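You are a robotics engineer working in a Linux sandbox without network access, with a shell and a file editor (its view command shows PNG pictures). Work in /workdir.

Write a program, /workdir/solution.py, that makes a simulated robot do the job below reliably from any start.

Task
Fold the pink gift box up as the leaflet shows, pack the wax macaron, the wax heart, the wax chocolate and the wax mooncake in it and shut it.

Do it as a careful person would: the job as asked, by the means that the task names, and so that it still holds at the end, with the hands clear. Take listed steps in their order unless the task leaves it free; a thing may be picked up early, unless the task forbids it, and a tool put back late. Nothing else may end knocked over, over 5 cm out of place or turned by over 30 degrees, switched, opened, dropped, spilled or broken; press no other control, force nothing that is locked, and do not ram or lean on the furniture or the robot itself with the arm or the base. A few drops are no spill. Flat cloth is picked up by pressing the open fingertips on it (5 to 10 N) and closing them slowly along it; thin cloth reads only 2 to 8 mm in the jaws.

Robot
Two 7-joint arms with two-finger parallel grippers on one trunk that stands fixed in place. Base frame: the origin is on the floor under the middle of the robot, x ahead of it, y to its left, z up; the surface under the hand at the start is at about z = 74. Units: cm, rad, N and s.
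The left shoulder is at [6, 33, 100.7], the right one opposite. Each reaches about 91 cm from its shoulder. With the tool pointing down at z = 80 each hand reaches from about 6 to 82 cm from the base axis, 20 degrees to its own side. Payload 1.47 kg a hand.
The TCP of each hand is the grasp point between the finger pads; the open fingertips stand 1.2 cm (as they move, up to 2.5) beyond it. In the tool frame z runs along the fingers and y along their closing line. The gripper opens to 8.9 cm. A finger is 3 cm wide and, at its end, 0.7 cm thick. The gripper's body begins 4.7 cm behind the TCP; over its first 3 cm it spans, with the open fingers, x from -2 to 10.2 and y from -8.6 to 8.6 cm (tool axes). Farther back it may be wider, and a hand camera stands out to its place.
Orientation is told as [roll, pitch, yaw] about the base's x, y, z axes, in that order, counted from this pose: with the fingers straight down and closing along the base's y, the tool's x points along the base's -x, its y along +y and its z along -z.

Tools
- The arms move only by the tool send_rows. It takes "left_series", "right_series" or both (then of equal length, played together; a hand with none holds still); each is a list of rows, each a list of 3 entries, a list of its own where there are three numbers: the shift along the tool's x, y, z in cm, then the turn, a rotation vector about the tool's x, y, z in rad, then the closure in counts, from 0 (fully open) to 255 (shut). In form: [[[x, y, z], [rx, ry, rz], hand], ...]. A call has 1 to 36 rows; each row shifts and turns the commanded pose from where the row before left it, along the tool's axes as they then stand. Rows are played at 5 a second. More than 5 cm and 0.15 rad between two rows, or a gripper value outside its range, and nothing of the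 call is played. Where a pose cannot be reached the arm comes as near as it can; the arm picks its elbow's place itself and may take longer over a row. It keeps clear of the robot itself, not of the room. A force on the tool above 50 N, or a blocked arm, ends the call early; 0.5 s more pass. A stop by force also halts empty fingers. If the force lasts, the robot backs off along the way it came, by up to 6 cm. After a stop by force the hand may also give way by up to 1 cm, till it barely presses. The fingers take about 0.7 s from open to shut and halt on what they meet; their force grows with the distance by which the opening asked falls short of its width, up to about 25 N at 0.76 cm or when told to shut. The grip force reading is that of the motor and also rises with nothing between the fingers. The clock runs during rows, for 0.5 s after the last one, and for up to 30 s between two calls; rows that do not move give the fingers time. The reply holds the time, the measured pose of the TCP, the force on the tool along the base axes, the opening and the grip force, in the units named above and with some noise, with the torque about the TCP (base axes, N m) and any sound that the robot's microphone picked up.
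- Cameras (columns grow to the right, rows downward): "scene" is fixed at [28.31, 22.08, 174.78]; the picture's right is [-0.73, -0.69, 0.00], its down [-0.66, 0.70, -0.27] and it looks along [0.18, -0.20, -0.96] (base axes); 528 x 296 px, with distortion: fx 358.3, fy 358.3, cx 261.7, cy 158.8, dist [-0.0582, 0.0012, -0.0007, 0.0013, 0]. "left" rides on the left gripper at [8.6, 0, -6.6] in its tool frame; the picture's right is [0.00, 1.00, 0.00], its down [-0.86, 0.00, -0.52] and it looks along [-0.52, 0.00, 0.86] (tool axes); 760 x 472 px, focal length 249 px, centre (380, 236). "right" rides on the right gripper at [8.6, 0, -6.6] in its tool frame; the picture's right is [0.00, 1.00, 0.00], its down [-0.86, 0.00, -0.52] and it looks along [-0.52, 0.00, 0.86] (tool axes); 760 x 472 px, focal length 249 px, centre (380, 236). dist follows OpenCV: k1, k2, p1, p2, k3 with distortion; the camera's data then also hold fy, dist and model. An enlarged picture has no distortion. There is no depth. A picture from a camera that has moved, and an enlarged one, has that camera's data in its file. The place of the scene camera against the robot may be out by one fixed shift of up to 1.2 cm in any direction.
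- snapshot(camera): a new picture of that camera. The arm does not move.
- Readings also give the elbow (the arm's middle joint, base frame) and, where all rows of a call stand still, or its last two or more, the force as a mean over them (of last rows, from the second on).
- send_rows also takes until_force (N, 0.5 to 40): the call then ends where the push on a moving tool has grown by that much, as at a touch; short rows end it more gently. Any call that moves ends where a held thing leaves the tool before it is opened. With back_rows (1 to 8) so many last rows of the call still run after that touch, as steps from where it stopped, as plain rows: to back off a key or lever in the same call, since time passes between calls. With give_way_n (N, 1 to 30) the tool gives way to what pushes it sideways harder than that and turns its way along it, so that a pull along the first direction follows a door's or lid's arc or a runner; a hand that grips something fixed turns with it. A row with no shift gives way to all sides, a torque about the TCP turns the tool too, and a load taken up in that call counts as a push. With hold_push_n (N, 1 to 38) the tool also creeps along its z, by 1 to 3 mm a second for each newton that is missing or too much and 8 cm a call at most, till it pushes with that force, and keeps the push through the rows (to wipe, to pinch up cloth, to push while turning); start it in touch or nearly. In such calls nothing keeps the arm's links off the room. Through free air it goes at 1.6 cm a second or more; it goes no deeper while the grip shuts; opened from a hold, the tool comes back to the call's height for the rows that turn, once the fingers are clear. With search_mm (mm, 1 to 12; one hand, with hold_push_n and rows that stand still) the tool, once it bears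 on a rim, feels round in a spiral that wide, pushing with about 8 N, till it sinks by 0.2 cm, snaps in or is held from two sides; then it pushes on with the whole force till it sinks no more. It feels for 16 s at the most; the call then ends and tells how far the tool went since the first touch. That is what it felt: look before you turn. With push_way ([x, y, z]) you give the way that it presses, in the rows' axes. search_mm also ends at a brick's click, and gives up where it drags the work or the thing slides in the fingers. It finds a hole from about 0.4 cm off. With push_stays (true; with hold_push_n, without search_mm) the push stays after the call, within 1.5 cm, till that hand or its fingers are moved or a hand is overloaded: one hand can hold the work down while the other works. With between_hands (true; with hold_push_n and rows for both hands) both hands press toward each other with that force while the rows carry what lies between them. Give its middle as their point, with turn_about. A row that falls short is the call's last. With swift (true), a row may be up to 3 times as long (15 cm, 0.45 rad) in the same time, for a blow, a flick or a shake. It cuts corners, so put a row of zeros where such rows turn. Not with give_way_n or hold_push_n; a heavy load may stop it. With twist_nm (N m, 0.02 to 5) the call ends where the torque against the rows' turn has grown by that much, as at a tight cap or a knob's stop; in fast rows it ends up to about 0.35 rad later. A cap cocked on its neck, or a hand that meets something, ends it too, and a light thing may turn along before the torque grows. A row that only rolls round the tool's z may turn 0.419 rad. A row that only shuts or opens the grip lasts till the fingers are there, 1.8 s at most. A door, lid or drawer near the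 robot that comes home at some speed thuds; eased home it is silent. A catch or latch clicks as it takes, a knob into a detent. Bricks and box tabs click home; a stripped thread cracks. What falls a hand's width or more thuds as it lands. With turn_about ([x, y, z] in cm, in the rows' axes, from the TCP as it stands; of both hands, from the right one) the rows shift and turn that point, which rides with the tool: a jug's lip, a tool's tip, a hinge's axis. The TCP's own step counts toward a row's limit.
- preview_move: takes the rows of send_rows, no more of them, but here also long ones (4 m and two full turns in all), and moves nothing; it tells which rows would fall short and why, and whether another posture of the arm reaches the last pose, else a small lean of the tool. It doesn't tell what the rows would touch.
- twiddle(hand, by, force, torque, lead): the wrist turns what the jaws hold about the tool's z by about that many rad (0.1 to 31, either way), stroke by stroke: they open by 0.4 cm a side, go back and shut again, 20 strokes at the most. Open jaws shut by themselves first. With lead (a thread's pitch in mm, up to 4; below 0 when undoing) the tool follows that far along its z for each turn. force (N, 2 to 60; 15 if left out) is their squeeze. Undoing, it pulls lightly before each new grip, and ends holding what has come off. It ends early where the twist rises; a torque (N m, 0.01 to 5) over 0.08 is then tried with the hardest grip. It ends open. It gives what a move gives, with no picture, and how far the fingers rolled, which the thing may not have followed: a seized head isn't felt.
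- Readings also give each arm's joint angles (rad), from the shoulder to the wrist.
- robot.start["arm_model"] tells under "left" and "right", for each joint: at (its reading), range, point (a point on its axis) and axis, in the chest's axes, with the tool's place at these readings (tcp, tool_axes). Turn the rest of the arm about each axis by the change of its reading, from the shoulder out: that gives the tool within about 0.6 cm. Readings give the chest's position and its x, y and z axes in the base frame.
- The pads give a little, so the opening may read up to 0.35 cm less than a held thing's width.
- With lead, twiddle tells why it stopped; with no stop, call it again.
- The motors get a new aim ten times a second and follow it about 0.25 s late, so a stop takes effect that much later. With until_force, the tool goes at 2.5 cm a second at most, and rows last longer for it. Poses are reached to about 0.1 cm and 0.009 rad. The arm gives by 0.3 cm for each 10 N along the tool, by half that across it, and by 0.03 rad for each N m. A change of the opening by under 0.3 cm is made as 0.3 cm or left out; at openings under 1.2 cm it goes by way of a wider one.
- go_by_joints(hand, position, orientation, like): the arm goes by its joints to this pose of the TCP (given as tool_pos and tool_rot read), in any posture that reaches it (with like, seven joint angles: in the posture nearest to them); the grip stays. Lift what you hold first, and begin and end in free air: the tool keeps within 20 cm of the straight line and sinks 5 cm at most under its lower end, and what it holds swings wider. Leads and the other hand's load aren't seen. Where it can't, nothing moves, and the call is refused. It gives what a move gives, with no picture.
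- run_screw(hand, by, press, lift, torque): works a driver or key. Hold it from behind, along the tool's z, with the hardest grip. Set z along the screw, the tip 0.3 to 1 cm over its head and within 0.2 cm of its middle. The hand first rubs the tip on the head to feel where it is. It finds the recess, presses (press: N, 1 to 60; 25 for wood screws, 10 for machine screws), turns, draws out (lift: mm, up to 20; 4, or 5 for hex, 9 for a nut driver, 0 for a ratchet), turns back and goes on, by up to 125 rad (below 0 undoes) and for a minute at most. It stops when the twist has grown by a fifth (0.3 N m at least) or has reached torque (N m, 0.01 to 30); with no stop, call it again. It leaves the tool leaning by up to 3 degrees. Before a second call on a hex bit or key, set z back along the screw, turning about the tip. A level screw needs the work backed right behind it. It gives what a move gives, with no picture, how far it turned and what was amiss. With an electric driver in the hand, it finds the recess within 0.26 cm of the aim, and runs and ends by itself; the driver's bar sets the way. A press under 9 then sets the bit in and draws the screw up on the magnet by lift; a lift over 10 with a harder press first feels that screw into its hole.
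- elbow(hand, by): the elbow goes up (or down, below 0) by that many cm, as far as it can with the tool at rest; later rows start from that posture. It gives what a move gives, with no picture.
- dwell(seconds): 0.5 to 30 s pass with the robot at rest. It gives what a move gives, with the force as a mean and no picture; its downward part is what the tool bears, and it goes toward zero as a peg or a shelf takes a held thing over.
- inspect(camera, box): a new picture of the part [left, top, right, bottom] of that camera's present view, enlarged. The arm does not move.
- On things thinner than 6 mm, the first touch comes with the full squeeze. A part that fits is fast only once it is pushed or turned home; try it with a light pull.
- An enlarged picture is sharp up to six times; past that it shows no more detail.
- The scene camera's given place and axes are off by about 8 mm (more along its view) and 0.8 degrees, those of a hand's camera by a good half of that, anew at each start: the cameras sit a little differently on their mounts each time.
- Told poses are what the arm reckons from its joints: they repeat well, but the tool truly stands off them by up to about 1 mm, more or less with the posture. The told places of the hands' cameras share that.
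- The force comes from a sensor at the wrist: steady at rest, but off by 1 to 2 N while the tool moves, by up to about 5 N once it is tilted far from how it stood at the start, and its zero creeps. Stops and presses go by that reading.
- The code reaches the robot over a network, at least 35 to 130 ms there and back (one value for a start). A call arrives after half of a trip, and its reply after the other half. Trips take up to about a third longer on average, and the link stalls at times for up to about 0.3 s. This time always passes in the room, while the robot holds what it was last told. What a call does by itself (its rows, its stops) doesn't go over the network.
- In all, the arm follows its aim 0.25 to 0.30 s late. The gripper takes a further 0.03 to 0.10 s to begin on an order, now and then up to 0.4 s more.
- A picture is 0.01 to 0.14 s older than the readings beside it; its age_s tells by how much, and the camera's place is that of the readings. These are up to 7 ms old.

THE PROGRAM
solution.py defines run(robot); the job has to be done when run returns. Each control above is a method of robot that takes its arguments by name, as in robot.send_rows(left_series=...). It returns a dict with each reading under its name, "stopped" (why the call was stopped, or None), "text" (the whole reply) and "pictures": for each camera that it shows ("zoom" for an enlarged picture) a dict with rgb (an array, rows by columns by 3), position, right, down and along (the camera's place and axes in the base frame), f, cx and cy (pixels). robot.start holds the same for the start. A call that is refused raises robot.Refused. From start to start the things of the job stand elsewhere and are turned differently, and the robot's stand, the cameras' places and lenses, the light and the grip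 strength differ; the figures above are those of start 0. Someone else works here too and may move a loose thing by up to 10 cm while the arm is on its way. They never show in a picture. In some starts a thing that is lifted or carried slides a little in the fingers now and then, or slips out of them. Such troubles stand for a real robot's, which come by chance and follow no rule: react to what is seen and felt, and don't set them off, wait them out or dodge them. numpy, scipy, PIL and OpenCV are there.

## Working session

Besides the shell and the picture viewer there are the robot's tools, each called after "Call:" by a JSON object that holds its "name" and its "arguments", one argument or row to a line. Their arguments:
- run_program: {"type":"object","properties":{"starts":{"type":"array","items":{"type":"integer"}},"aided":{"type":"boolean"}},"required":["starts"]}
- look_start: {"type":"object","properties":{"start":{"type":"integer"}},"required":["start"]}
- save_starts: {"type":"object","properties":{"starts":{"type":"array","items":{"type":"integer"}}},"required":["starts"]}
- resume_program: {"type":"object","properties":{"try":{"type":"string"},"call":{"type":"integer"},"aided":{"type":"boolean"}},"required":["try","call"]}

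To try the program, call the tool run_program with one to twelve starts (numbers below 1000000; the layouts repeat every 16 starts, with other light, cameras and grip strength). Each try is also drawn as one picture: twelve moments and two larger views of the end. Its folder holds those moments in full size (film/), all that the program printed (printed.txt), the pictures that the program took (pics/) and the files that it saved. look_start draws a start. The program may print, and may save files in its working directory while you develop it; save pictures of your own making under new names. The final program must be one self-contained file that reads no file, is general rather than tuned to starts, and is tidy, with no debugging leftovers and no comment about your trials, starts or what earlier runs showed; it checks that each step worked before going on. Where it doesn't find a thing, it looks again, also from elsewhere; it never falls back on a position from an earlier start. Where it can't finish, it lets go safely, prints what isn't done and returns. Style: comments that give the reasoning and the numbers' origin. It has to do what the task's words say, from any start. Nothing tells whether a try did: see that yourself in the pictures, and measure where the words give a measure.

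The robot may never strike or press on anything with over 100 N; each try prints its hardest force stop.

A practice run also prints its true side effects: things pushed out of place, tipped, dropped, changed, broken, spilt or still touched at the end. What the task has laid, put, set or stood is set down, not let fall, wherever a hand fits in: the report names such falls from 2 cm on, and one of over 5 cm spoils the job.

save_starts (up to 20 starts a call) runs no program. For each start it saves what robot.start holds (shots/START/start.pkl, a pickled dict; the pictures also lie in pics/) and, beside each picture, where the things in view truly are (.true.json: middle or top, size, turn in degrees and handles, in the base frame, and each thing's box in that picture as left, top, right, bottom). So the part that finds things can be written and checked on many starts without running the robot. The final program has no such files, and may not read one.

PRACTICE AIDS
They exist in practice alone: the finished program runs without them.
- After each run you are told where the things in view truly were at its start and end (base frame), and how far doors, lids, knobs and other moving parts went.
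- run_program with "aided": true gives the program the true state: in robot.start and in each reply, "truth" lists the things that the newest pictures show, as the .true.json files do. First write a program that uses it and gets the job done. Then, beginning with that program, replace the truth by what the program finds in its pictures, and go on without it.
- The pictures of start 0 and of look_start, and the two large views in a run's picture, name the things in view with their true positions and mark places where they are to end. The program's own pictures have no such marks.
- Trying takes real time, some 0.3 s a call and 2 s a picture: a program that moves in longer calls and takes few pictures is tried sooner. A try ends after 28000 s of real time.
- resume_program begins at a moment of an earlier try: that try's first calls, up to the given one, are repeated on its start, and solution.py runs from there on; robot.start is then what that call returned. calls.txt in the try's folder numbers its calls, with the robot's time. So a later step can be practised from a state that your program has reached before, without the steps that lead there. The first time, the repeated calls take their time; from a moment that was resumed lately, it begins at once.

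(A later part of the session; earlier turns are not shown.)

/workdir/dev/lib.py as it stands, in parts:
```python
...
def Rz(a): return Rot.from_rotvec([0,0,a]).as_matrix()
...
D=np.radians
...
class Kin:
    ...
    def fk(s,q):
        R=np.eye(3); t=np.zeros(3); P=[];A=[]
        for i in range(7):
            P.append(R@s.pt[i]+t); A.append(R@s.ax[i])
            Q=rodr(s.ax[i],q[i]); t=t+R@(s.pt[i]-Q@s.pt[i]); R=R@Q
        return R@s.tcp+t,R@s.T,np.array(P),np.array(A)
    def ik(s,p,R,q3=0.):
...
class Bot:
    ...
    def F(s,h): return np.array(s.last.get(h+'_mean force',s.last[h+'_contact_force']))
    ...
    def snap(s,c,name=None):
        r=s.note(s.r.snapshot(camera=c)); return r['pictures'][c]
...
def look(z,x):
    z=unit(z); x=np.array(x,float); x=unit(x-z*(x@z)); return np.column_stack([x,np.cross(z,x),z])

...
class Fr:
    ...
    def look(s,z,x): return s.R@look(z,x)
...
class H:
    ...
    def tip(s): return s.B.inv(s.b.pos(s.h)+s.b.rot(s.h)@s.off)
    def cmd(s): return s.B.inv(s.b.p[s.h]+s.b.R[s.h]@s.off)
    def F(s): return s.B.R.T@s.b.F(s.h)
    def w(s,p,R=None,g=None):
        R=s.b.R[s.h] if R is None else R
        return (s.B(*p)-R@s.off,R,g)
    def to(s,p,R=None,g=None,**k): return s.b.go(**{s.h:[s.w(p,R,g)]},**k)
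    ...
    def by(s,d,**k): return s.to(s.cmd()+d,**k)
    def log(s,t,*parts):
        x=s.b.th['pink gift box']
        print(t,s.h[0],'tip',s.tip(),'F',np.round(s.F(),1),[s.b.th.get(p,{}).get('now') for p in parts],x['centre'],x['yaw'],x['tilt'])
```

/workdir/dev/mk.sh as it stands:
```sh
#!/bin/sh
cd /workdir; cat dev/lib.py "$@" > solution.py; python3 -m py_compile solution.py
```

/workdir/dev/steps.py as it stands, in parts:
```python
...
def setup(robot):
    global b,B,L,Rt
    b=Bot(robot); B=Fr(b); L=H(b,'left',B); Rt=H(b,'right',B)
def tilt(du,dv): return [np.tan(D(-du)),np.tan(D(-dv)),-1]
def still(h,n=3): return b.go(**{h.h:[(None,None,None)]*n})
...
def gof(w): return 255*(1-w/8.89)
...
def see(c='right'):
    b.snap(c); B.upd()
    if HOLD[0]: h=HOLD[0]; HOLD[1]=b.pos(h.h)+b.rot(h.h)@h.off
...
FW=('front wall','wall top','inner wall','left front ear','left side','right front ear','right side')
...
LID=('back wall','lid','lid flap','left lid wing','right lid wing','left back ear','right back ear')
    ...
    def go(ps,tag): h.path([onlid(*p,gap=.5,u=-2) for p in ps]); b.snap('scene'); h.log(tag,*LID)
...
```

Call:
{"name": "resume_program", "arguments": {
  "try": "052_start2",
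  "call": 249,
  "aided": true
}}

```text
start 2: the program ran to its end; ended at 493 s after 52 calls; force stops 0; side effects: sweet box front is still touched; sweet box inner is still touched; picture: runs/056_start2/film.png
truly, at the start (base frame, cm): pink gift box middle [48.9, -6.1, 74.1], turned 177.0 degrees; wax macaron middle [53.3, 21.7, 75.0], turned -23.0 degrees; pink gift box inside top [48.9, -6.3, 74.3], turned 177.0 degrees; wax heart middle [69.8, 13.6, 74.9], turned -86.0 degrees; wax chocolate middle [51.3, -37.0, 74.8], turned 177.0 degrees; wax mooncake middle [69.6, -29.9, 74.9], turned -21.0 degrees; core pin middle [47.0, 30.5, 77.3], turned -90.0 degrees; pink gift box inner wall middle [49.5, 6.3, 74.1], turned to 0.0 degrees (shut 90.0, open 0.0); pink gift box right lid wing middle [39.5, -21.1, 74.1], turned to 0.0 degrees (shut 90.0, open 0.0); pink gift box wall top middle [49.4, 4.1, 74.1], turned to -0.0 degrees (shut 90.0, open 0.0); pink gift box right front ear middle [39.7, 2.4, 74.1], turned to -0.0 degrees (shut 90.0, open 0.0); pink gift box lid middle [48.1, -21.3, 74.1], turned to -0.0 degrees (shut 90.0, open 0.0); pink gift box front wall middle [49.3, 1.8, 74.1], turned to -0.0 degrees (shut 90.0, open 0.0); core pin middle [47.0, 34.5, 77.3], turned -90.0 degrees; pink gift box lid flap middle [47.7, -28.2, 74.1], turned to 0.0 degrees (shut 90.0, open 0.0); pink gift box right back ear middle [38.9, -13.4, 74.1], turned to 0.0 degrees (shut 90.0, open 0.0)
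truly, at the end (base frame, cm): pink gift box middle [52.9, 1.4, 74.2], turned 180.0 degrees; wax macaron middle [53.3, 21.7, 75.0], turned -23.0 degrees; pink gift box inside top [52.9, 1.2, 74.3], turned 180.0 degrees; wax heart middle [69.8, 13.6, 74.9], turned -86.0 degrees; wax chocolate middle [51.3, -37.0, 74.8], turned 177.0 degrees; wax mooncake middle [69.6, -29.9, 74.9], turned -21.0 degrees; pink gift box wall top middle [52.9, 7.0, 78.1], turned to 85.3 degrees (shut 90.0, open 0.0); pink gift box inner wall middle [52.9, 6.7, 76.2], turned to 95.4 degrees (shut 90.0, open 0.0); pink gift box front wall middle [52.9, 7.3, 76.1], turned to 89.7 degrees (shut 90.0, open 0.0); pink gift box left front ear middle [58.2, 7.0, 76.1], turned to 89.5 degrees (shut 90.0, open 0.0); pink gift box lid flap middle [52.9, -15.9, 85.2], turned to 38.5 degrees (shut 90.0, open 0.0); pink gift box right side middle [45.2, 1.4, 76.1], turned to 88.7 degrees (shut 90.0, open 0.0); pink gift box left side middle [60.6, 1.4, 76.1], turned to 88.7 degrees (shut 90.0, open 0.0); pink gift box right back ear middle [47.4, -4.4, 76.1], turned to 83.8 degrees (shut 90.0, open 0.0); pink gift box left back ear middle [58.4, -4.4, 76.1], turned to 83.8 degrees (shut 90.0, open 0.0); pink gift box back wall middle [52.9, -6.0, 75.4], turned to 40.2 degrees (shut 90.0, open 0.0)
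truly, parts that move: pink gift box inner wall turns from 90 (shut) to 0 (open) degrees: 0 at the start, 0 to 95.4 on the way, 95.4 at the end; pink gift box right lid wing turns from 90 (shut) to 0 (open) degrees: 0 at the start, 0 to 165.7 on the way, 96.9 at the end; pink gift box wall top turns from 90 (shut) to 0 (open) degrees: -0 at the start, -0 to 85.5 on the way, 85.3 at the end; pink gift box right front ear turns from 90 (shut) to 0 (open) degrees: -0 at the start, -0 to 89.8 on the way, 89.5 at the end; pink gift box lid turns from 90 (shut) to 0 (open) degrees: -0 at the start, -3.2 to 2.6 on the way, 2.6 at the end; pink gift box front wall turns from 90 (shut) to 0 (open) degrees: -0 at the start, -0 to 90.4 on the way, 89.7 at the end; pink gift box lid flap turns from 90 (shut) to 0 (open) degrees: 0 at the start, -3.4 to 67.7 on the way, 38.5 at the end; pink gift box right back ear turns from 90 (shut) to 0 (open) degrees: 0 at the start, 0 to 86.4 on the way, 83.8 at the end
press l tip [-0.05 -5.46  1.83] F [ 1.6 -1.6  7.8] [] [52.8, 1.4, 74.1] 180.0 0
116 w0.30 LF[ 1.1 -0.3  8. ] r tip [ 6.   11.58 13.09] F [-0.8 -0.   0. ] [114.5, 46.0, 1.9, -0.3] [52.8, 1.3, 74.2] 179.0 0
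rest w3.00 LF[-0.8 -0.5  8.5] r tip [ 8.69 17.18 18.5 ] F [ 0.3  0.  -0.5] [67.7, 46.0, 1.9, -0.3] [52.9, 1.4, 74.2] 180.0 0
in w6.99 LF[-0.9 -0.4  5. ] r tip [ 9.07 12.44 11.82] F [ 0.2  0.4 -0.2] [67.6, 46.0, 1.6, -0.3] [53.0, 1.4, 74.2] 180.0 0
85 w3.08 LF[-2.5  0.3  4.8] r tip [ 7.59 13.6  11.84] F [ 1.7  0.4 -0.2] [76.1, 46.0, 1.9, -0.3] [53.0, 1.4, 74.2] -180.0 0
130 w1.98 LF[-1.4  0.2  6.7] r tip [ 7.24 13.25 12.14] F [4.1 1.  0.9] [110.7, 46.0, 1.8, -0.3] [53.2, 1.4, 74.1] -179.0 0
under w2.01 LF[-3.2 -0.5  6.1] r tip [ 5.06 12.88 12.26] F [ 4.5  0.3 -0.4] [147.8, 46.0, 1.1, -0.3] [53.4, 1.5, 74.2] -178.0 0
sq w1.06 LF[-2.2 -1.7  6.4] r tip [ 4.94 13.31 12.09] F [ 1.9 -0.3 -0.8] [165.7, 46.0, 0.6, -0.3] [53.2, 1.6, 74.2] -179.0 1
rest w6.00 LF[ 1.3 -1.5 11.1] r tip [ 6.15 20.3  17.07] F [ 0.5 -0.1 -0.2] [97.0, 46.0, 0.9, -0.3] [53.0, 1.4, 74.2] 180.0 0
116 w0.30 LF[ 2.1 -2.1  7.9] r tip [-6.09 11.58 13.11] F [-2.2  1.3 -0.8] [116.4, 45.2, -3.2, -3.4] [52.8, 1.4, 74.2] 179.0 1
rest w3.00 LF[ 2.  -0.9  7. ] r tip [-8.6  17.28 18.48] F [0.4 0.  0. ] [68.8, 45.2, -3.2, -1.3] [52.9, 1.4, 74.2] 180.0 0
in w6.99 LF[ 2.4 -1.1  7.3] r tip [-9.09 12.5  11.83] F [ 0.4  0.3 -0.4] [68.8, 45.2, 1.9, -0.5] [52.9, 1.4, 74.2] 180.0 0
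85 w3.12 LF[ 2.7 -2.   8.9] r tip [-7.58 13.56 11.86] F [-0.8  0.4 -0.2] [85.3, 45.2, 2.0, -0.5] [52.8, 1.4, 74.2] 179.0 0
130 w1.98 LF[ 2.  -1.2  6.7] r tip [-7.27 13.34 12.24] F [-3.6  0.3 -0.6] [116.6, 45.2, 1.8, -0.5] [52.6, 1.4, 74.2] 178.0 0
under w2.05 LF[ 3.3 -0.6  7.7] r tip [-5.1  13.09 12.36] F [-2.6  0.9 -0.2] [147.5, 45.2, 1.1, -0.5] [52.5, 1.3, 74.2] 178.0 0
sq w1.25 LF[ 2.6 -0.8  7.5] r tip [-4.96 13.33 12.09] F [-1.4  0.5 -0.2] [163.3, 45.2, 0.8, -0.5] [52.7, 1.4, 74.2] 179.0 0
rest w6.04 LF[ 0.9 -1.1  9.6] r tip [-6.06 20.25 17.07] F [ 0.7 -0.2 -0.1] [98.1, 45.4, 0.8, -0.4] [52.9, 1.4, 74.2] 180.0 0
flap r tip [-0.   16.63 12.2 ] F [1.3 1.  1.5] [45.4, 2.6, 67.7, 98.0, 96.9] [52.9, 1.3, 74.1] 180.0 0
rest box [52.9, 1.4, 74.1] 180.0 0 {'wt': 85.3, 'iw': 95.4, 'fw': 89.7, 'lfe': 89.5, 'lf': 38.5, 'rs': 88.7, 'ls': 88.7, 'rbe': 83.8, 'lbe': 83.8, 'bw': 40.2}
rest box [52.9, 1.4, 74.2] 180.0 0 {'wt': 85.3, 'iw': 95.4, 'fw': 89.7, 'lfe': 89.5, 'lf': 38.5, 'rs': 88.7, 'ls': 88.7, 'rbe': 83.8, 'lbe': 83.8, 'bw': 40.2}
```

```bash
cd /workdir
python3 dev/maps.py; tail -1 runs/056_start2/calls.txt
```

```text
301 493.2 s snapshot
```

View /workdir/view/maps.png

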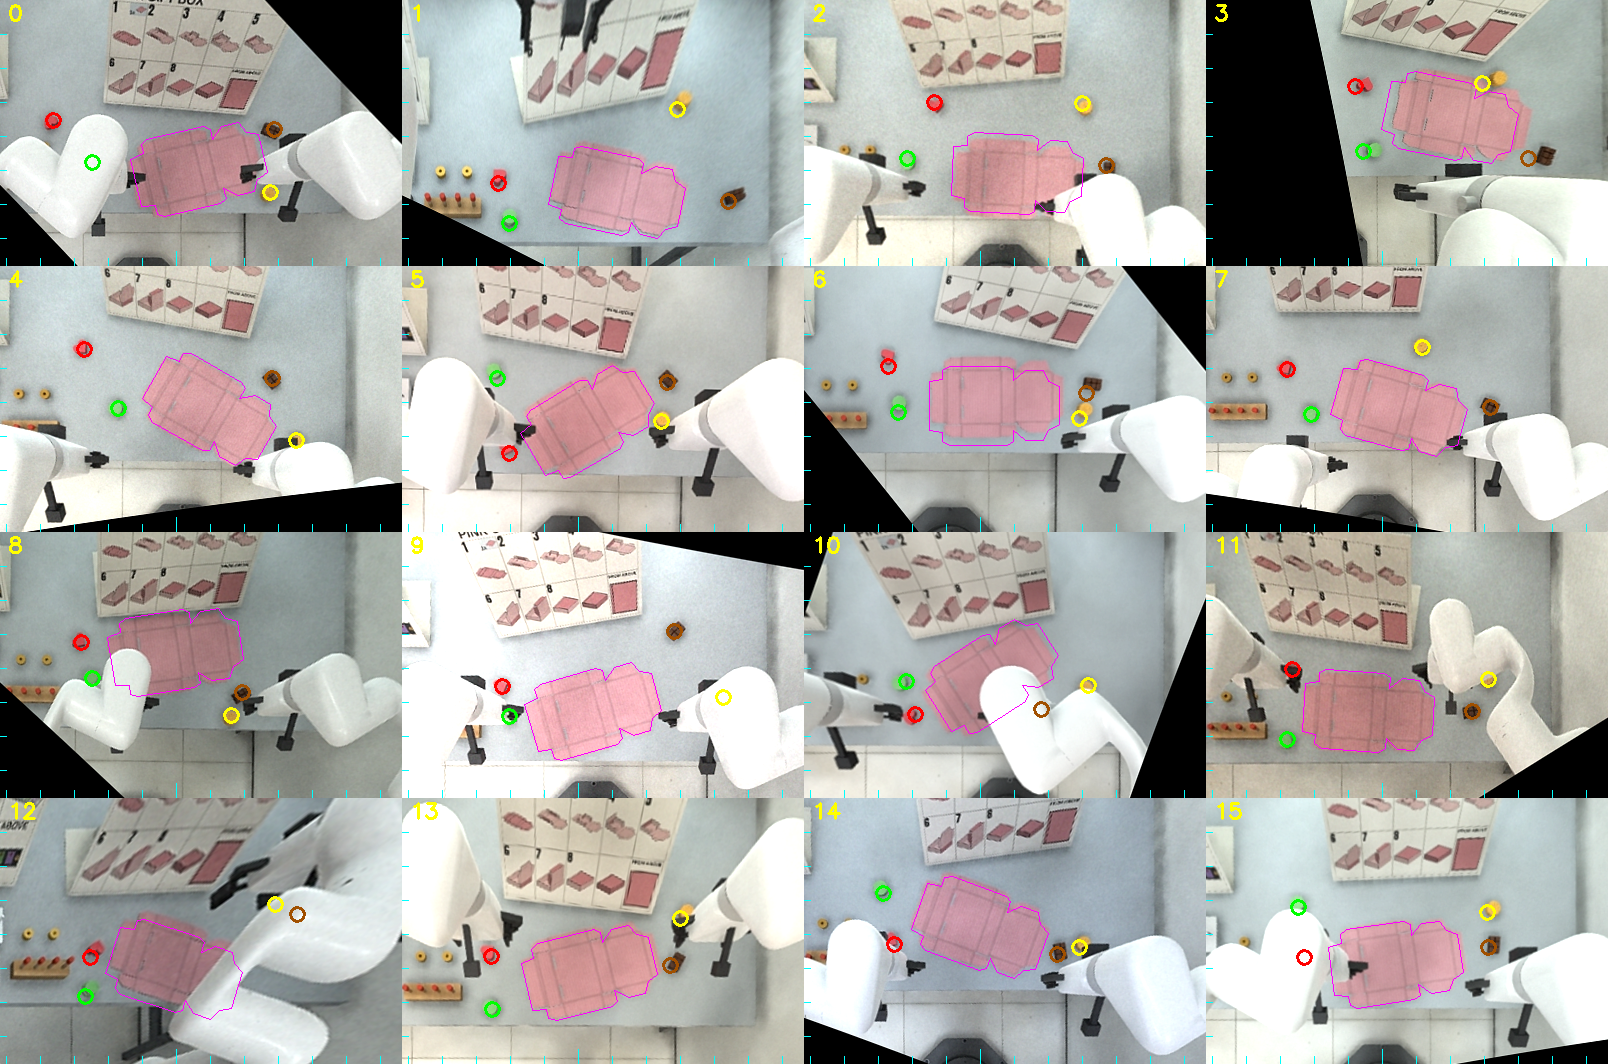

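```bash
cd /workdir; tail -14 runs/030_start2/printed.txt | cut -c1-190; head -22 runs/033_start2/printed.txt | cut -c1-200; sed -n '170,182p' runs/030_start2/calls.txt
cat > dev/e17.py <<'E'
def run(robot):
    setup(robot); h=L; see('left'); h.off=np.array([0,0,2.43])
    lg=lambda t:h.log('%s w%.2f %.1f'%(t,b.last['left_width'],b.last['left_finger_force']),*FW[:3])
    b.g['left']=gof(1.8); still(h); lg('s')
    p=h.cmd(); h.to([p[0],-5.5,2.6],B.look(tilt(0,0),[-1,0,0])); lg('s')
    b.go(left=[(None,None,gof(.35))]*4); lg('grip')
    for i in range(14):
        h.by([0,0,-.2]); lg(i)
        if h.F()[2]>38: break
    h.by([0,0,1.2]); lg('ease')
    b.go(left=[(None,None,gof(4))]*4); lg('open')
    h.by([0,0,6]); b.snap('left'); lg('up')
E
dev/mk.sh dev/steps.py dev/e17.py
```

```text
back l tip [  0.03 -13.43  10.37] F [-0.1 -0.1  0.2] [48.8, 17.8, 1.4, 78.8, 80.9, 79.1, 81.3] [52.5, -4.5, 74.1] -180.0 0
open l tip [ 0.03 -5.88  6.88] F [-0.5 -1.5  0.5] [81.9, 23.3, 3.4, 87.5, 79.4, 87.5, 79.6] [52.5, -4.5, 74.1] -180.0 0
30 w5.0 4.98 0.4 l tip [ 0.04 -4.09  7.36] F [-0.8 -1.9  0.8] [91.2, 26.5, 4.6, 94.0, 79.4, 93.9, 79.7] [52.5, -4.5, 74.1] -180.0 0
45 w5.0 5.02 1.3 l tip [ 0.07 -3.31  6.77] F [-1.2 -1.9  2.3] [91.5, 36.6, 8.6, 96.4, 79.4, 96.3, 79.6] [52.5, -4.5, 74.1] -180.0 0
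60 w5.0 5.02 0.4 l tip [ 0.05 -2.68  6.11] F [-0.5 -2.3  2.7] [92.3, 47.0, 11.3, 101.5, 79.3, 101.8, 79.5] [52.5, -4.5, 74.1] -180.0 0
75 w4.8 4.75 1.4 l tip [ 0.06 -2.29  5.34] F [ 1.4 -3.8  5.3] [92.6, 53.3, 19.5, 102.7, 79.6, 102.7, 79.6] [52.5, -4.5, 74.1] -180.0 0
90 w4.4 4.45 1.3 l tip [ 0.08 -2.02  4.51] F [ 1.5 -2.6  6.7] [92.2, 48.7, 41.5, 100.9, 79.7, 101.0, 79.8] [52.5, -4.5, 74.1] -180.0 0
105 w4.0 4.22 2.4 l tip [ 0.07 -2.    3.87] F [ 2.8 -2.3  8.7] [91.7, 40.3, 62.7, 98.1, 79.9, 98.1, 79.9] [52.5, -4.5, 74.1] -180.0 0
120 w3.6 3.57 3.3 l tip [ 0.06 -2.39  3.11] F [ 3.  -3.2  9.1] [91.2, 34.0, 85.7, 94.2, 80.4, 94.3, 80.4] [52.5, -4.5, 74.1] -180.0 0
135 w3.1 3.04 4.0 l tip [ 0.03 -2.9   2.72] F [ 3.5 -4.6 12.2] [91.0, 34.4, 94.1, 93.4, 81.6, 93.4, 81.6] [52.5, -4.5, 74.1] -180.0 0
150 w2.5 2.70 8.7 l tip [-0.01 -3.38  2.41] F [ 4.9 -4.3 14.8] [90.9, 35.4, 101.2, 92.7, 82.5, 92.7, 82.5] [52.5, -4.5, 74.1] -180.0 0
165 w1.8 2.24 14.9 l tip [-0.05 -4.04  2.23] F [ 5.1 -3.7 16. ] [88.9, 38.2, 108.6, 89.5, 83.6, 89.5, 83.6] [52.5, -4.5, 74.1] -180.0 0
180 w1.0 1.79 26.5 l tip [-0.04 -4.55  2.04] F [ 2.9  0.1 11.6] [89.3, 42.2, 114.6, 89.4, 84.8, 89.4, 84.8] [52.5, -4.5, 74.1] -180.0 0
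184 w0.9 1.52 19.2 l tip [-0.04 -4.79  1.96] F [1.2 0.8 8.5] [89.7, 45.9, 117.5, 89.5, 85.6, 89.5, 85.6] [52.5, -4.5, 74.1] -180.0 0
s w1.86 1.0 RF [0.3 0.1 0.1] 5.74 l tip [-0.03 -5.36  1.93] F [ 0.5 -0.1  2.8] [88.9, 43.4, 113.5, 89.4, 86.5, 89.4, 86.5] [52.5, -4.3, 74.1] -180.0 0
touch r tip [ 6.45 -5.37  4.85] F [-0.1  0.3  1.4] [] [52.5, -4.3, 74.1] -180.0 0
t w1.94 1.7 RF [-0.1  0.3  1.4] 4.85 l tip [-0.03 -5.36  1.9 ] F [-0.1 -0.2  0.3] [89.0, 43.2, 113.4, 89.4, 86.5, 89.4, 86.5] [52.5, -4.3, 74.1] -180.0 0
0 w1.75 3.8 RF [0.3 0.7 5.1] 4.81 l tip [-0.06 -5.36  2.01] F [ 0.1 -1.1  2.3] [89.3, 42.5, 116.3, 89.5, 86.5, 89.5, 86.6] [52.5, -4.3, 74.2] 180.0 0
1 w1.71 3.8 RF [ 0.6  1.3 11.2] 4.72 l tip [-0.06 -5.37  1.99] F [-0.2 -1.1  2.4] [89.3, 43.3, 116.1, 89.5, 86.5, 89.5, 86.6] [52.5, -4.3, 74.2] 180.0 0
2 w1.75 3.2 RF [ 4.   2.7 16.8] 4.67 l tip [-0.06 -5.4   1.98] F [-0.9 -1.7  1.8] [89.2, 46.0, 114.0, 89.4, 86.5, 89.4, 86.6] [52.5, -4.3, 74.2] 180.0 1
3 w1.75 3.3 RF [ 3.3  3.3 20. ] 4.62 l tip [-0.07 -5.41  1.97] F [-1.4 -2.4  1.4] [88.9, 50.8, 109.9, 89.4, 86.6, 89.4, 86.6] [52.5, -4.3, 74.2] 180.0 1
1.3 w1.41 3.5 RF [ 3.14  4.2  19.14] 4.52 l tip [-0.05 -5.53  1.97] F [-0.8 -4.3  2.7] [89.0, 65.9, 103.6, 89.4, 87.2, 89.4, 87.2] [52.5, -4.4, 74.2] 179.0 0
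1.7 w1.79 0.7 RF [ 1.8   1.91 16.29] 4.49 l tip [-0.03 -5.55  2.  ] F [-0.3 -0.1  0.6] [88.1, 70.1, 92.5, 89.3, 87.3, 89.3, 87.3] [52.5, -4.3, 74.3] 179.0 2
   >> stopped in row 3 (left hand): the held thing left the tool; the commanded pose is now the measured one
1.15 w1.22 4.5 RF [ 1.5   2.65 15.63] 4.56 l tip [-0.15 -5.76  2.05] F [ 0.9 -1.3  1. ] [89.3, 70.5, 103.6, 89.5, 87.7, 89.5, 87.7] [52.6, -4.2, 74.1] 180.0 0
1.6 w1.71 1.4 RF [-0.05 -0.04  4.35] 4.65 l tip [-0.15 -5.57  2.1 ] F [-0.1 -0.4  0.9] [88.0, 66.6, 95.2, 89.3, 87.6, 89.3, 87.7] [52.6, -4.2, 74.2] 180.0 0
1.05 w0.95 3.9 RF [0.29 1.19 4.53] 4.57 l tip [-0.17 -5.76  1.99] F [-0.1 -1.6  0.8] [90.1, 67.2, 112.1, 89.6, 87.6, 89.6, 87.7] [52.6, -4.3, 74.2] 179.0 0
0 w0.99 4.3 RF [1.6 2.5 8.6] 4.54 l tip [-0.18 -5.74  1.99] F [-0.8 -2.7  0.3] [90.0, 67.3, 111.9, 89.6, 87.6, 89.6, 87.7] [52.6, -4.3, 74.2] 179.0 0
1 w0.95 3.9 RF [ 3.4  3.1 12.8] 4.51 l tip [-0.19 -5.75  1.98] F [-1.2 -2.7  0.4] [90.0, 68.8, 111.0, 89.5, 87.7, 89.5, 87.7] [52.6, -4.3, 74.2] 179.0 0
2 w0.99 4.6 RF [ 4.1  3.7 15.7] 4.38 l tip [-0.2  -5.75  1.98] F [-1.2 -2.8  0.3] [89.6, 77.1, 103.3, 89.5, 88.2, 89.5, 88.2] [52.6, -4.3, 74.2] 179.0 0
up w0.95 4.2 RF [-0.3  0.1 -0.3] 7.67 l tip [-0.16 -5.62  2.05] F [-0.1 -0.   0.2] [89.6, 76.4, 103.9, 89.5, 88.2, 89.5, 88.3] [52.6, -4.4, 74.2] 180.0 0
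open w5.40 0.1 RF [-0.21 -0.04 -0.21] 7.65 l tip [-0.12 -5.72  2.06] F [-0.2 -0.2  0.2] [89.5, 74.2, 104.4, 89.5, 88.2, 89.5, 88.2] [52.6, -4.3, 74.1] 180.0 0
up w5.40 0.1 RF [-0.4 -0.  -0.1] 7.65 l tip [-0.14 -5.65  8.  ] F [-0.1 -0.2  0.3] [89.5, 74.2, 104.4, 89.5, 88.2, 89.5, 88.2] [52.6, -4.3, 74.1] 180.0 0
170 246.7 s send_rows
171 247.7 s send_rows
172 247.7 s snapshot
173 249.2 s send_rows
174 250.6 s send_rows
175 251.8 s send_rows
176 253.1 s send_rows
177 253.8 s send_rows
178 253.9 s snapshot
179 253.9 s snapshot
```

Call:
{"name": "resume_program", "arguments": {
  "try": "030_start2",
  "call": 177,
  "aided": true
}}

```text
start 2: the program ran to its end; ended at 275 s after 22 calls; force stops 0; side effects: sweet box is still touched; picture: runs/057_start2/film.png
truly, at the start (base frame, cm): pink gift box middle [48.9, -6.1, 74.1], turned 177.0 degrees; wax macaron middle [53.3, 21.7, 75.0], turned -23.0 degrees; pink gift box inside top [48.9, -6.3, 74.3], turned 177.0 degrees; wax heart middle [69.8, 13.6, 74.9], turned -86.0 degrees; wax chocolate middle [51.3, -37.0, 74.8], turned 177.0 degrees; wax mooncake middle [69.6, -29.9, 74.9], turned -21.0 degrees; core pin middle [47.0, 30.5, 77.3], turned -90.0 degrees; pink gift box inner wall middle [49.5, 6.3, 74.1], turned to 0.0 degrees (shut 90.0, open 0.0); pink gift box right lid wing middle [39.5, -21.1, 74.1], turned to 0.0 degrees (shut 90.0, open 0.0); pink gift box wall top middle [49.4, 4.1, 74.1], turned to -0.0 degrees (shut 90.0, open 0.0); pink gift box right front ear middle [39.7, 2.4, 74.1], turned to -0.0 degrees (shut 90.0, open 0.0); pink gift box lid middle [48.1, -21.3, 74.1], turned to -0.0 degrees (shut 90.0, open 0.0); pink gift box front wall middle [49.3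, 1.8, 74.1], turned to -0.0 degrees (shut 90.0, open 0.0); core pin middle [47.0, 34.5, 77.3], turned -90.0 degrees; pink gift box lid flap middle [47.7, -28.2, 74.1], turned to 0.0 degrees (shut 90.0, open 0.0); pink gift box right back ear middle [38.9, -13.4, 74.1], turned to 0.0 degrees (shut 90.0, open 0.0)
truly, at the end (base frame, cm): pink gift box middle [52.5, -4.2, 74.1], turned -180.0 degrees; wax macaron middle [53.3, 21.7, 75.0], turned -23.0 degrees; pink gift box inside top [52.5, -4.4, 74.3], turned -180.0 degrees; wax heart middle [69.8, 13.6, 74.9], turned -86.0 degrees; wax chocolate middle [51.3, -37.0, 74.8], turned 177.0 degrees; wax mooncake middle [69.6, -29.9, 74.9], turned -21.0 degrees; pink gift box inner wall middle [52.4, 2.4, 78.7], turned to 70.4 degrees (shut 90.0, open 0.0); pink gift box back wall middle [52.5, -12.1, 74.2], turned to 0.3 degrees (shut 90.0, open 0.0); pink gift box left back ear middle [58.1, -10.1, 76.2], turned to 80.5 degrees (shut 90.0, open 0.0); pink gift box wall top middle [52.4, 4.1, 77.6], turned to 34.6 degrees (shut 90.0, open 0.0); pink gift box right back ear middle [46.9, -10.2, 76.2], turned to 79.1 degrees (shut 90.0, open 0.0); pink gift box front wall middle [52.4, 2.9, 75.7], turned to 52.3 degrees (shut 90.0, open 0.0); pink gift box left front ear middle [57.8, 1.7, 76.2], turned to 84.0 degrees (shut 90.0, open 0.0); pink gift box right front ear middle [47.1, 1.6, 76.2], turned to 84.7 degrees (shut 90.0, open 0.0); pink gift box left side middle [60.2, -4.1, 76.1], turned to 86.2 degrees (shut 90.0, open 0.0); pink gift box right side middle [44.7, -4.2, 76.1], turned to 87.2 degrees (shut 90.0, open 0.0)
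truly, parts that move: pink gift box inner wall turns from 90 (shut) to 0 (open) degrees: 0 at the start, -1 to 123.5 on the way, 70.4 at the end; pink gift box right lid wing turns from 90 (shut) to 0 (open) degrees: 0 at the start, 0 to 0.1 on the way, 0.1 at the end; pink gift box wall top turns from 90 (shut) to 0 (open) degrees: -0 at the start, -1.4 to 61.8 on the way, 34.6 at the end; pink gift box right front ear turns from 90 (shut) to 0 (open) degrees: -0 at the start, -27.9 to 152.2 on the way, 84.7 at the end; pink gift box lid turns from 90 (shut) to 0 (open) degrees: -0 at the start, -0.2 to -0 on the way, -0.2 at the end; pink gift box front wall turns from 90 (shut) to 0 (open) degrees: -0 at the start, -0.1 to 92.6 on the way, 52.3 at the end; pink gift box lid flap turns from 90 (shut) to 0 (open) degrees: 0 at the start, 0 to 0 on the way, -0 at the end; pink gift box right back ear turns from 90 (shut) to 0 (open) degrees: 0 at the start, -27.9 to 154.9 on the way, 79.1 at the end
s w1.82 0.6 l tip [-0.   -5.11  2.04] F [-0.7  1.   1.6] [88.8, 43.7, 113.1] [52.5, -4.5, 74.1] -180.0 0
s w1.94 2.7 l tip [ 0.07 -5.46  1.96] F [-1.8  4.6 -1.1] [90.1, 42.9, 121.3] [52.5, -4.5, 74.1] -180.0 0
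grip w0.91 27.5 l tip [ 0.07 -5.61  1.92] F [-1.3  4.1 -0.3] [90.8, 54.7, 123.5] [52.5, -4.4, 74.1] -180.0 0
0 w0.91 17.5 l tip [ 0.07 -5.63  1.89] F [1.  2.2 2.4] [90.7, 58.0, 121.1] [52.5, -4.4, 74.1] -180.0 0
1 w0.91 17.6 l tip [ 0.06 -5.62  1.88] F [3.  0.2 5.3] [90.7, 58.6, 120.6] [52.5, -4.4, 74.1] 180.0 0
2 w0.91 16.6 l tip [ 0.06 -5.62  1.88] F [ 4.9 -0.9  9.2] [90.7, 58.9, 120.3] [52.5, -4.4, 74.1] 180.0 0
3 w0.91 16.9 l tip [ 0.05 -5.62  1.88] F [ 4.  -0.3 11.5] [90.7, 59.2, 120.1] [52.5, -4.4, 74.1] 180.0 0
4 w0.91 17.2 l tip [ 0.05 -5.62  1.87] F [ 5.2 -1.  14.7] [90.7, 59.5, 119.8] [52.5, -4.4, 74.1] 180.0 0
5 w0.91 16.9 l tip [ 0.04 -5.62  1.87] F [ 7.2 -2.5 18.8] [90.6, 59.7, 119.6] [52.5, -4.4, 74.1] 180.0 0
6 w0.91 17.0 l tip [ 0.06 -5.63  1.85] F [ 8.9 -3.6 22.4] [90.6, 60.0, 119.3] [52.6, -4.4, 74.1] 180.0 0
7 w0.91 17.3 l tip [-0.   -5.62  1.77] F [ 9.1 -4.2 24.1] [90.6, 60.3, 119.0] [52.6, -4.4, 74.1] 180.0 0
8 w0.91 16.8 l tip [-0.06 -5.64  1.59] F [ 8.3 -3.8 24.8] [90.6, 60.5, 118.8] [52.6, -4.4, 74.1] 180.0 0
9 w0.91 17.7 l tip [-0.12 -5.61  1.44] F [ 7.3 -3.9 25. ] [90.6, 60.7, 118.7] [52.6, -4.4, 74.1] 180.0 0
10 w0.91 17.3 l tip [-0.19 -5.63  1.26] F [ 6.8 -4.5 25.5] [90.6, 60.9, 118.5] [52.6, -4.4, 74.1] 180.0 0
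11 w0.91 17.6 l tip [-0.22 -5.62  1.09] F [ 6.7 -4.6 25.4] [90.6, 61.1, 118.3] [52.6, -4.4, 74.1] 180.0 0
12 w0.91 17.0 l tip [-0.29 -5.63  0.95] F [ 5.6 -4.8 25.7] [90.6, 61.3, 118.1] [52.6, -4.4, 74.1] 180.0 0
13 w0.91 17.8 l tip [-0.33 -5.61  0.77] F [ 5.6 -4.9 26.2] [90.5, 61.6, 117.9] [52.6, -4.4, 74.1] 180.0 0
ease w0.91 17.5 l tip [-0.32 -5.62  0.75] F [-6.8  2.4  1.9] [90.5, 61.8, 117.7] [52.6, -4.4, 74.1] 180.0 0
open w4.07 0.8 l tip [-0.23 -5.59  0.77] F [-0.2  0.9  0.9] [86.9, 48.0, 101.9] [52.6, -4.4, 74.1] 180.0 0
up w4.03 0.1 l tip [ 0.01 -5.75  6.35] F [ 0.  -0.3 -0.1] [52.3, 34.6, 70.4] [52.5, -4.2, 74.1] -180.0 0
```

```bash
cd /workdir; cat > dev/e17.py <<'E'
def run(robot):
    setup(robot); h=L; see('left'); h.off=np.array([0,0,2.43])
    lg=lambda t:h.log('%s w%.2f %.1f RF %s %.2f'%(t,b.last['left_width'],b.last['left_finger_force'],Rt.F().round(1),Rt.tip()[2]),*FW[:3])
    b.g['left']=gof(1.8); still(h); lg('s')
    h.to([0,-5.2,1.9],B.look(tilt(0,0),[-1,0,0])); h.to([-2,-5.2,1.9]); h.to([-2,-5.3,1.3],g=gof(1.5)); lg('s')
    Rt.by([0,0,1]); Rt.to([2,4,7])
    R=B.look(tilt(10,38),[0,1,0])
    Rt.to([5.5,0,8],R); Rt.to([5.5,-5.4,6.5])
    Rt.to([5.5,-5.4,4],step=.25,until_force=3); Rt.log('touch'); lg('t')
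    def trim(N): F=Rt.F(); return Rt.w(Rt.cmd()+[F[0]/25,0,np.clip((F[2]-N)/20,-.5,.3)])
    for i in range(4): b.go(right=[trim(24)]); lg(i)
    for i in range(8):
        b.go(right=[trim(24)],left=[h.w(h.cmd()+[0,-.1,0])]); lg('v%d'%i)
        if h.F()[1]>9: break
    h.to([-2,-5.5,1.3],g=gof(2.5))
    for i in range(3): b.go(right=[trim(35)]); lg(i)
    Rt.by([0,2,4]);lg('up')
    h.by([0,0,6]);lg('up')
    b.snap('left'); print(b.last['right_joint angles'])
E
dev/mk.sh dev/steps.py dev/e17.py
```

```text
(no output)
```

Call:
{"name": "resume_program", "arguments": {
  "try": "030_start2",
  "call": 177,
  "aided": true
}}

```text
start 2: the program ran to its end; ended at 279 s after 29 calls; force stops 0; side effects: sweet box front is still touched; sweet box inner is still touched; picture: runs/058_start2/film.png
truly, at the start (base frame, cm): pink gift box middle [48.9, -6.1, 74.1], turned 177.0 degrees; wax macaron middle [53.3, 21.7, 75.0], turned -23.0 degrees; pink gift box inside top [48.9, -6.3, 74.3], turned 177.0 degrees; wax heart middle [69.8, 13.6, 74.9], turned -86.0 degrees; wax chocolate middle [51.3, -37.0, 74.8], turned 177.0 degrees; wax mooncake middle [69.6, -29.9, 74.9], turned -21.0 degrees; core pin middle [47.0, 30.5, 77.3], turned -90.0 degrees; pink gift box inner wall middle [49.5, 6.3, 74.1], turned to 0.0 degrees (shut 90.0, open 0.0); pink gift box right lid wing middle [39.5, -21.1, 74.1], turned to 0.0 degrees (shut 90.0, open 0.0); pink gift box wall top middle [49.4, 4.1, 74.1], turned to -0.0 degrees (shut 90.0, open 0.0); pink gift box right front ear middle [39.7, 2.4, 74.1], turned to -0.0 degrees (shut 90.0, open 0.0); pink gift box lid middle [48.1, -21.3, 74.1], turned to -0.0 degrees (shut 90.0, open 0.0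); pink gift box front wall middle [49.3, 1.8, 74.1], turned to -0.0 degrees (shut 90.0, open 0.0); core pin middle [47.0, 34.5, 77.3], turned -90.0 degrees; pink gift box lid flap middle [47.7, -28.2, 74.1], turned to 0.0 degrees (shut 90.0, open 0.0); pink gift box right back ear middle [38.9, -13.4, 74.1], turned to 0.0 degrees (shut 90.0, open 0.0)
truly, at the end (base frame, cm): pink gift box middle [52.4, -3.3, 78.8], turned 179.0 degrees; wax macaron middle [53.3, 21.7, 75.0], turned -23.0 degrees; pink gift box inside top [52.4, -3.5, 78.9], turned 179.0 degrees; wax heart middle [69.8, 13.6, 74.9], turned -86.0 degrees; wax chocolate middle [51.3, -37.0, 74.8], turned 177.0 degrees; wax mooncake middle [69.6, -29.9, 74.9], turned -21.0 degrees; pink gift box left front ear middle [57.0, 1.9, 82.7], turned to 89.3 degrees (shut 90.0, open 0.0); pink gift box right side middle [44.4, -3.3, 78.9], turned to 85.9 degrees (shut 90.0, open 0.0); pink gift box inner wall middle [51.8, 1.0, 81.8], turned to 98.2 degrees (shut 90.0, open 0.0); pink gift box wall top middle [51.4, 2.0, 83.4], turned to 56.4 degrees (shut 90.0, open 0.0); pink gift box front wall middle [51.9, 2.4, 81.4], turned to 88.0 degrees (shut 90.0, open 0.0); pink gift box left side middle [59.4, -3.7, 82.5], turned to 87.6 degrees (shut 90.0, open 0.0); pink gift box right back ear middle [46.5, -9.3, 78.8], turned to 79.0 degrees (shut 90.0, open 0.0); pink gift box left back ear middle [57.3, -9.5, 81.4], turned to 80.4 degrees (shut 90.0, open 0.0); pink gift box back wall middle [52.4, -11.1, 77.9], turned to -0.5 degrees (shut 90.0, open 0.0); pink gift box right lid wing middle [44.1, -18.4, 74.9], turned to 0.3 degrees (shut 90.0, open 0.0)
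truly, parts that move: pink gift box inner wall turns from 90 (shut) to 0 (open) degrees: 0 at the start, 0 to 122.2 on the way, 98.2 at the end; pink gift box right lid wing turns from 90 (shut) to 0 (open) degrees: 0 at the start, 0 to 0.3 on the way, 0.3 at the end; pink gift box wall top turns from 90 (shut) to 0 (open) degrees: -0 at the start, -0 to 73.3 on the way, 56.4 at the end; pink gift box right front ear turns from 90 (shut) to 0 (open) degrees: -0 at the start, -0 to 89.9 on the way, 89.3 at the end; pink gift box lid turns from 90 (shut) to 0 (open) degrees: -0 at the start, -0 to -0 on the way, -0 at the end; pink gift box front wall turns from 90 (shut) to 0 (open) degrees: -0 at the start, -0 to 90.6 on the way, 88 at the end; pink gift box lid flap turns from 90 (shut) to 0 (open) degrees: 0 at the start, 0 to 0 on the way, 0 at the end; pink gift box right back ear turns from 90 (shut) to 0 (open) degrees: 0 at the start, 0 to 79.1 on the way, 79 at the end
.6] [90.6, 47.9, 122.2] [52.6, -4.5, 74.1] 180.0 0
touch r tip [ 5.92 -5.29  4.25] F [0.3 0.5 0.3] [] [52.6, -4.1, 74.1] 180.0 0
t w1.60 2.3 RF [0.3 0.5 0.3] 4.25 l tip [-1.93 -5.57  0.65] F [ 0.  -0.7  0.8] [90.4, 47.3, 120.9] [52.6, -4.1, 74.1] 180.0 0
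0 w1.56 2.0 RF [2.1 1.5 7.1] 4.20 l tip [-1.94 -5.59  0.64] F [-0.2 -0.9  1.1] [90.4, 47.6, 120.8] [52.6, -4.1, 74.2] 179.0 1
1 w1.60 2.3 RF [ 3.3  3.3 14.6] 4.15 l tip [-1.94 -5.59  0.64] F [-1.  -1.6  0.1] [90.1, 49.4, 119.2] [52.6, -4.1, 74.2] 179.0 1
2 w1.56 2.6 RF [ 4.1  4.4 20.5] 4.06 l tip [-1.93 -5.65  0.66] F [-1.4 -2.5  0. ] [89.4, 59.9, 110.7] [52.6, -4.1, 74.3] 179.0 1
3 w1.52 1.6 RF [ 1.9  5.4 21.7] 3.94 l tip [-1.94 -5.64  0.66] F [-1.6 -2.4 -0.2] [88.9, 73.2, 98.5] [52.6, -4.1, 74.2] 179.0 1
v0 w1.56 1.7 RF [ 2.2  5.8 22.9] 3.93 l tip [-1.93 -5.65  0.66] F [-1.3 -2.1 -0.1] [88.9, 73.3, 98.5] [52.6, -4.1, 74.2] 179.0 1
v1 w1.60 2.3 RF [ 0.3  4.6 21.8] 3.94 l tip [-1.93 -5.68  0.67] F [-2.  -0.  -0.7] [88.9, 73.3, 98.5] [52.6, -4.1, 74.3] 179.0 1
v2 w1.60 2.2 RF [ 1.5  4.6 24.9] 3.92 l tip [-1.96 -5.76  0.67] F [-2.2  0.8 -0.9] [88.9, 73.3, 98.5] [52.6, -4.1, 74.3] 179.0 2
v3 w1.60 2.2 RF [-0.6  4.1 22.6] 3.91 l tip [-1.95 -5.89  0.68] F [-2.2  1.2 -1.2] [88.9, 73.3, 98.5] [52.7, -4.0, 74.3] -180.0 1
v4 w1.60 2.2 RF [-0.   4.1 24.3] 3.89 l tip [-1.93 -6.    0.67] F [-2.5  1.6 -1.3] [88.9, 73.3, 98.5] [52.7, -3.9, 74.3] -179.0 1
v5 w1.63 2.5 RF [-0.2  4.2 23.9] 3.88 l tip [-1.91 -6.09  0.7 ] F [-2.6  1.5 -1.3] [88.9, 73.3, 98.5] [52.8, -3.8, 74.2] -179.0 1
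v6 w1.63 2.8 RF [-0.2  4.4 24. ] 3.88 l tip [-1.91 -6.1   0.7 ] F [-2.7  1.3 -1.4] [88.9, 73.3, 98.5] [52.8, -3.8, 74.2] -179.0 1
v7 w1.63 3.0 RF [ 0.9  4.5 23.2] 3.87 l tip [-1.91 -6.22  0.69] F [-0.5  2.1 -0.6] [88.9, 73.3, 98.5] [52.9, -3.7, 74.2] -178.0 0
0 w2.55 1.6 RF [ 2.8  4.7 29.5] 3.78 l tip [-1.95 -5.95  0.67] F [-0.2 -3.8  0.9] [88.9, 73.3, 98.4] [52.8, -3.7, 74.7] -179.0 5
1 w2.55 1.7 RF [ 1.6  4.8 31.4] 3.71 l tip [-1.95 -5.98  0.66] F [ 0.4 -4.3  1.5] [88.9, 72.9, 98.8] [52.8, -3.7, 74.8] -179.0 7
2 w2.55 1.9 RF [ 1.4  4.9 32.2] 3.59 l tip [-1.95 -5.97  0.66] F [-0.4 -4.   0.6] [88.9, 72.7, 98.9] [52.7, -3.7, 74.9] -179.0 7
up w2.55 1.6 RF [ 0.4  0.  -0.7] 5.31 l tip [-1.97 -5.78  0.65] F [-0.3 -0.7  0.4] [88.1, 59.7, 96.2] [52.1, -3.5, 74.2] 180.0 0
up w2.55 2.2 RF [ 0.3 -0.6 -0.2] 5.35 l tip [-1.99 -5.79  6.71] F [-0.4 -0.4  0.1] [88.0, 56.4, 98.2] [52.4, -3.3, 78.8] 179.0 15
[0.696, 0.229, -0.124, 2.353, 1.471, 0.48, 0.763]
```

```bash
cd /workdir; head -5 runs/058_start2/printed.txt | cut -c1-200; cat > /tmp/k.py <<'E'
exec(open('dev/lib.py').read())
K=Kin(None,'right'); BR=Rz(np.pi)
def show(q,t=''):
    x,X,P,A=K.fk(np.array(q)); print(t,'q',np.array(q),'elb',P[3],'j6',P[5],'tcp',x)
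def tilt(du,dv): return [np.tan(D(-du)),np.tan(D(-dv)),-1]
for xc in(46,53):
  for a in(15,20,25):
    R=BR@look(tilt(a,8),[0,1,0]); p=np.array([xc,-3,74])+BR@[5,-5.4,4.5]-R[:,2]*2.43
    show(K.ik(p,R),f'{xc} {a}')
E
python3 /tmp/k.py
cat > dev/e17.py <<'E'
def run(robot):
    setup(robot); h=L; see('left'); h.off=np.array([0,0,2.43])
    lg=lambda t:h.log('%s w%.2f %.1f RF %s %.2f'%(t,b.last['left_width'],b.last['left_finger_force'],Rt.F().round(1),Rt.tip()[2]),*FW[:3])
    b.g['left']=gof(1.8); still(h)
    h.to([0,-5.2,1.9],B.look(tilt(0,0),[-1,0,0])); h.to([-3,-5.3,1.9],B.look(tilt(-8,0),[-1,0,0]),step=1); h.to([-3,-5.55,1.6],g=gof(.9)); still(h,4); lg('s')
    Rt.by([0,0,1]); Rt.to([2,4,7])
    R=B.look(tilt(20,8),[0,1,0])
    Rt.to([5,1,8],R); Rt.to([5,-5.4,6.5])
    Rt.to([5,-5.4,4],step=.25,until_force=3); Rt.log('touch'); lg('t')
    def trim(N): F=Rt.F(); return Rt.w(Rt.cmd()+[F[0]/25,F[1]/25,np.clip((F[2]-N)/20,-.3,.3)])
    for i in range(9): b.go(right=[trim(33)]); lg(i)
    Rt.by([0,0,3]);lg('up'); print(b.last['right_joint angles'])
    b.go(left=[(None,None,gof(3))]*3); h.by([0,0,6]);lg('up')
    b.snap('left')
E
dev/mk.sh dev/steps.py dev/e17.py
```

```text
s w1.86 0.8 RF [ 1.1  1.2 19.4] 1.11 l tip [ 0.01 -5.11  2.03] F [-0.9  1.3  1.6] [88.8, 43.9, 112.7] [52.5, -4.5, 74.1] -180.0 0
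s w1.52 0.8 RF [ 0.2  0.5 18.8] 1.11 l tip [-1.83 -5.37  0.77] F [0.8 2.3 2.6] [90.6, 47.9, 122.2] [52.6, -4.5, 74.1] 180.0 0
touch r tip [ 5.92 -5.29  4.25] F [0.3 0.5 0.3] [] [52.6, -4.1, 74.1] 180.0 0
t w1.60 2.3 RF [0.3 0.5 0.3] 4.25 l tip [-1.93 -5.57  0.65] F [ 0.  -0.7  0.8] [90.4, 47.3, 120.9] [52.6, -4.1, 74.1] 180.0 0
0 w1.56 2.0 RF [2.1 1.5 7.1] 4.20 l tip [-1.94 -5.59  0.64] F [-0.2 -0.9  1.1] [90.4, 47.6, 120.8] [52.6, -4.1, 74.2] 179.0 1
46 15 q [ 0.79  0.21  0.    2.4  -0.34  0.27  2.66] elb [ 13.94 -25.   128.25] j6 [ 30.88  -7.92 102.65] tcp [40.38  2.07 80.83]
46 20 q [ 0.77  0.21  0.    2.41 -0.69  0.23  2.98] elb [ 14.   -25.18 128.29] j6 [ 30.98  -8.58 102.4 ] tcp [40.18  2.08 80.77]
46 25 q [ 0.77  0.21  0.    2.4  -1.05  0.24 -2.97] elb [ 14.05 -25.15 128.26] j6 [ 31.19  -8.46 102.54] tcp [39.98  2.09 80.68]
53 15 q [ 0.7   0.34  0.    2.22 -0.21  0.31  2.45] elb [ 17.16 -23.52 126.62] j6 [ 36.57  -7.04 102.42] tcp [47.38  2.07 80.83]
53 20 q [ 0.69  0.33  0.    2.25 -0.52  0.24  2.72] elb [ 17.12 -23.81 126.74] j6 [ 36.21  -8.03 101.83] tcp [47.18  2.08 80.76]
53 25 q [ 0.68  0.33  0.    2.26 -0.9   0.21  3.07] elb [ 17.26 -23.98 126.74] j6 [ 36.54  -8.54 101.76] tcp [46.98  2.09 80.69]
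```

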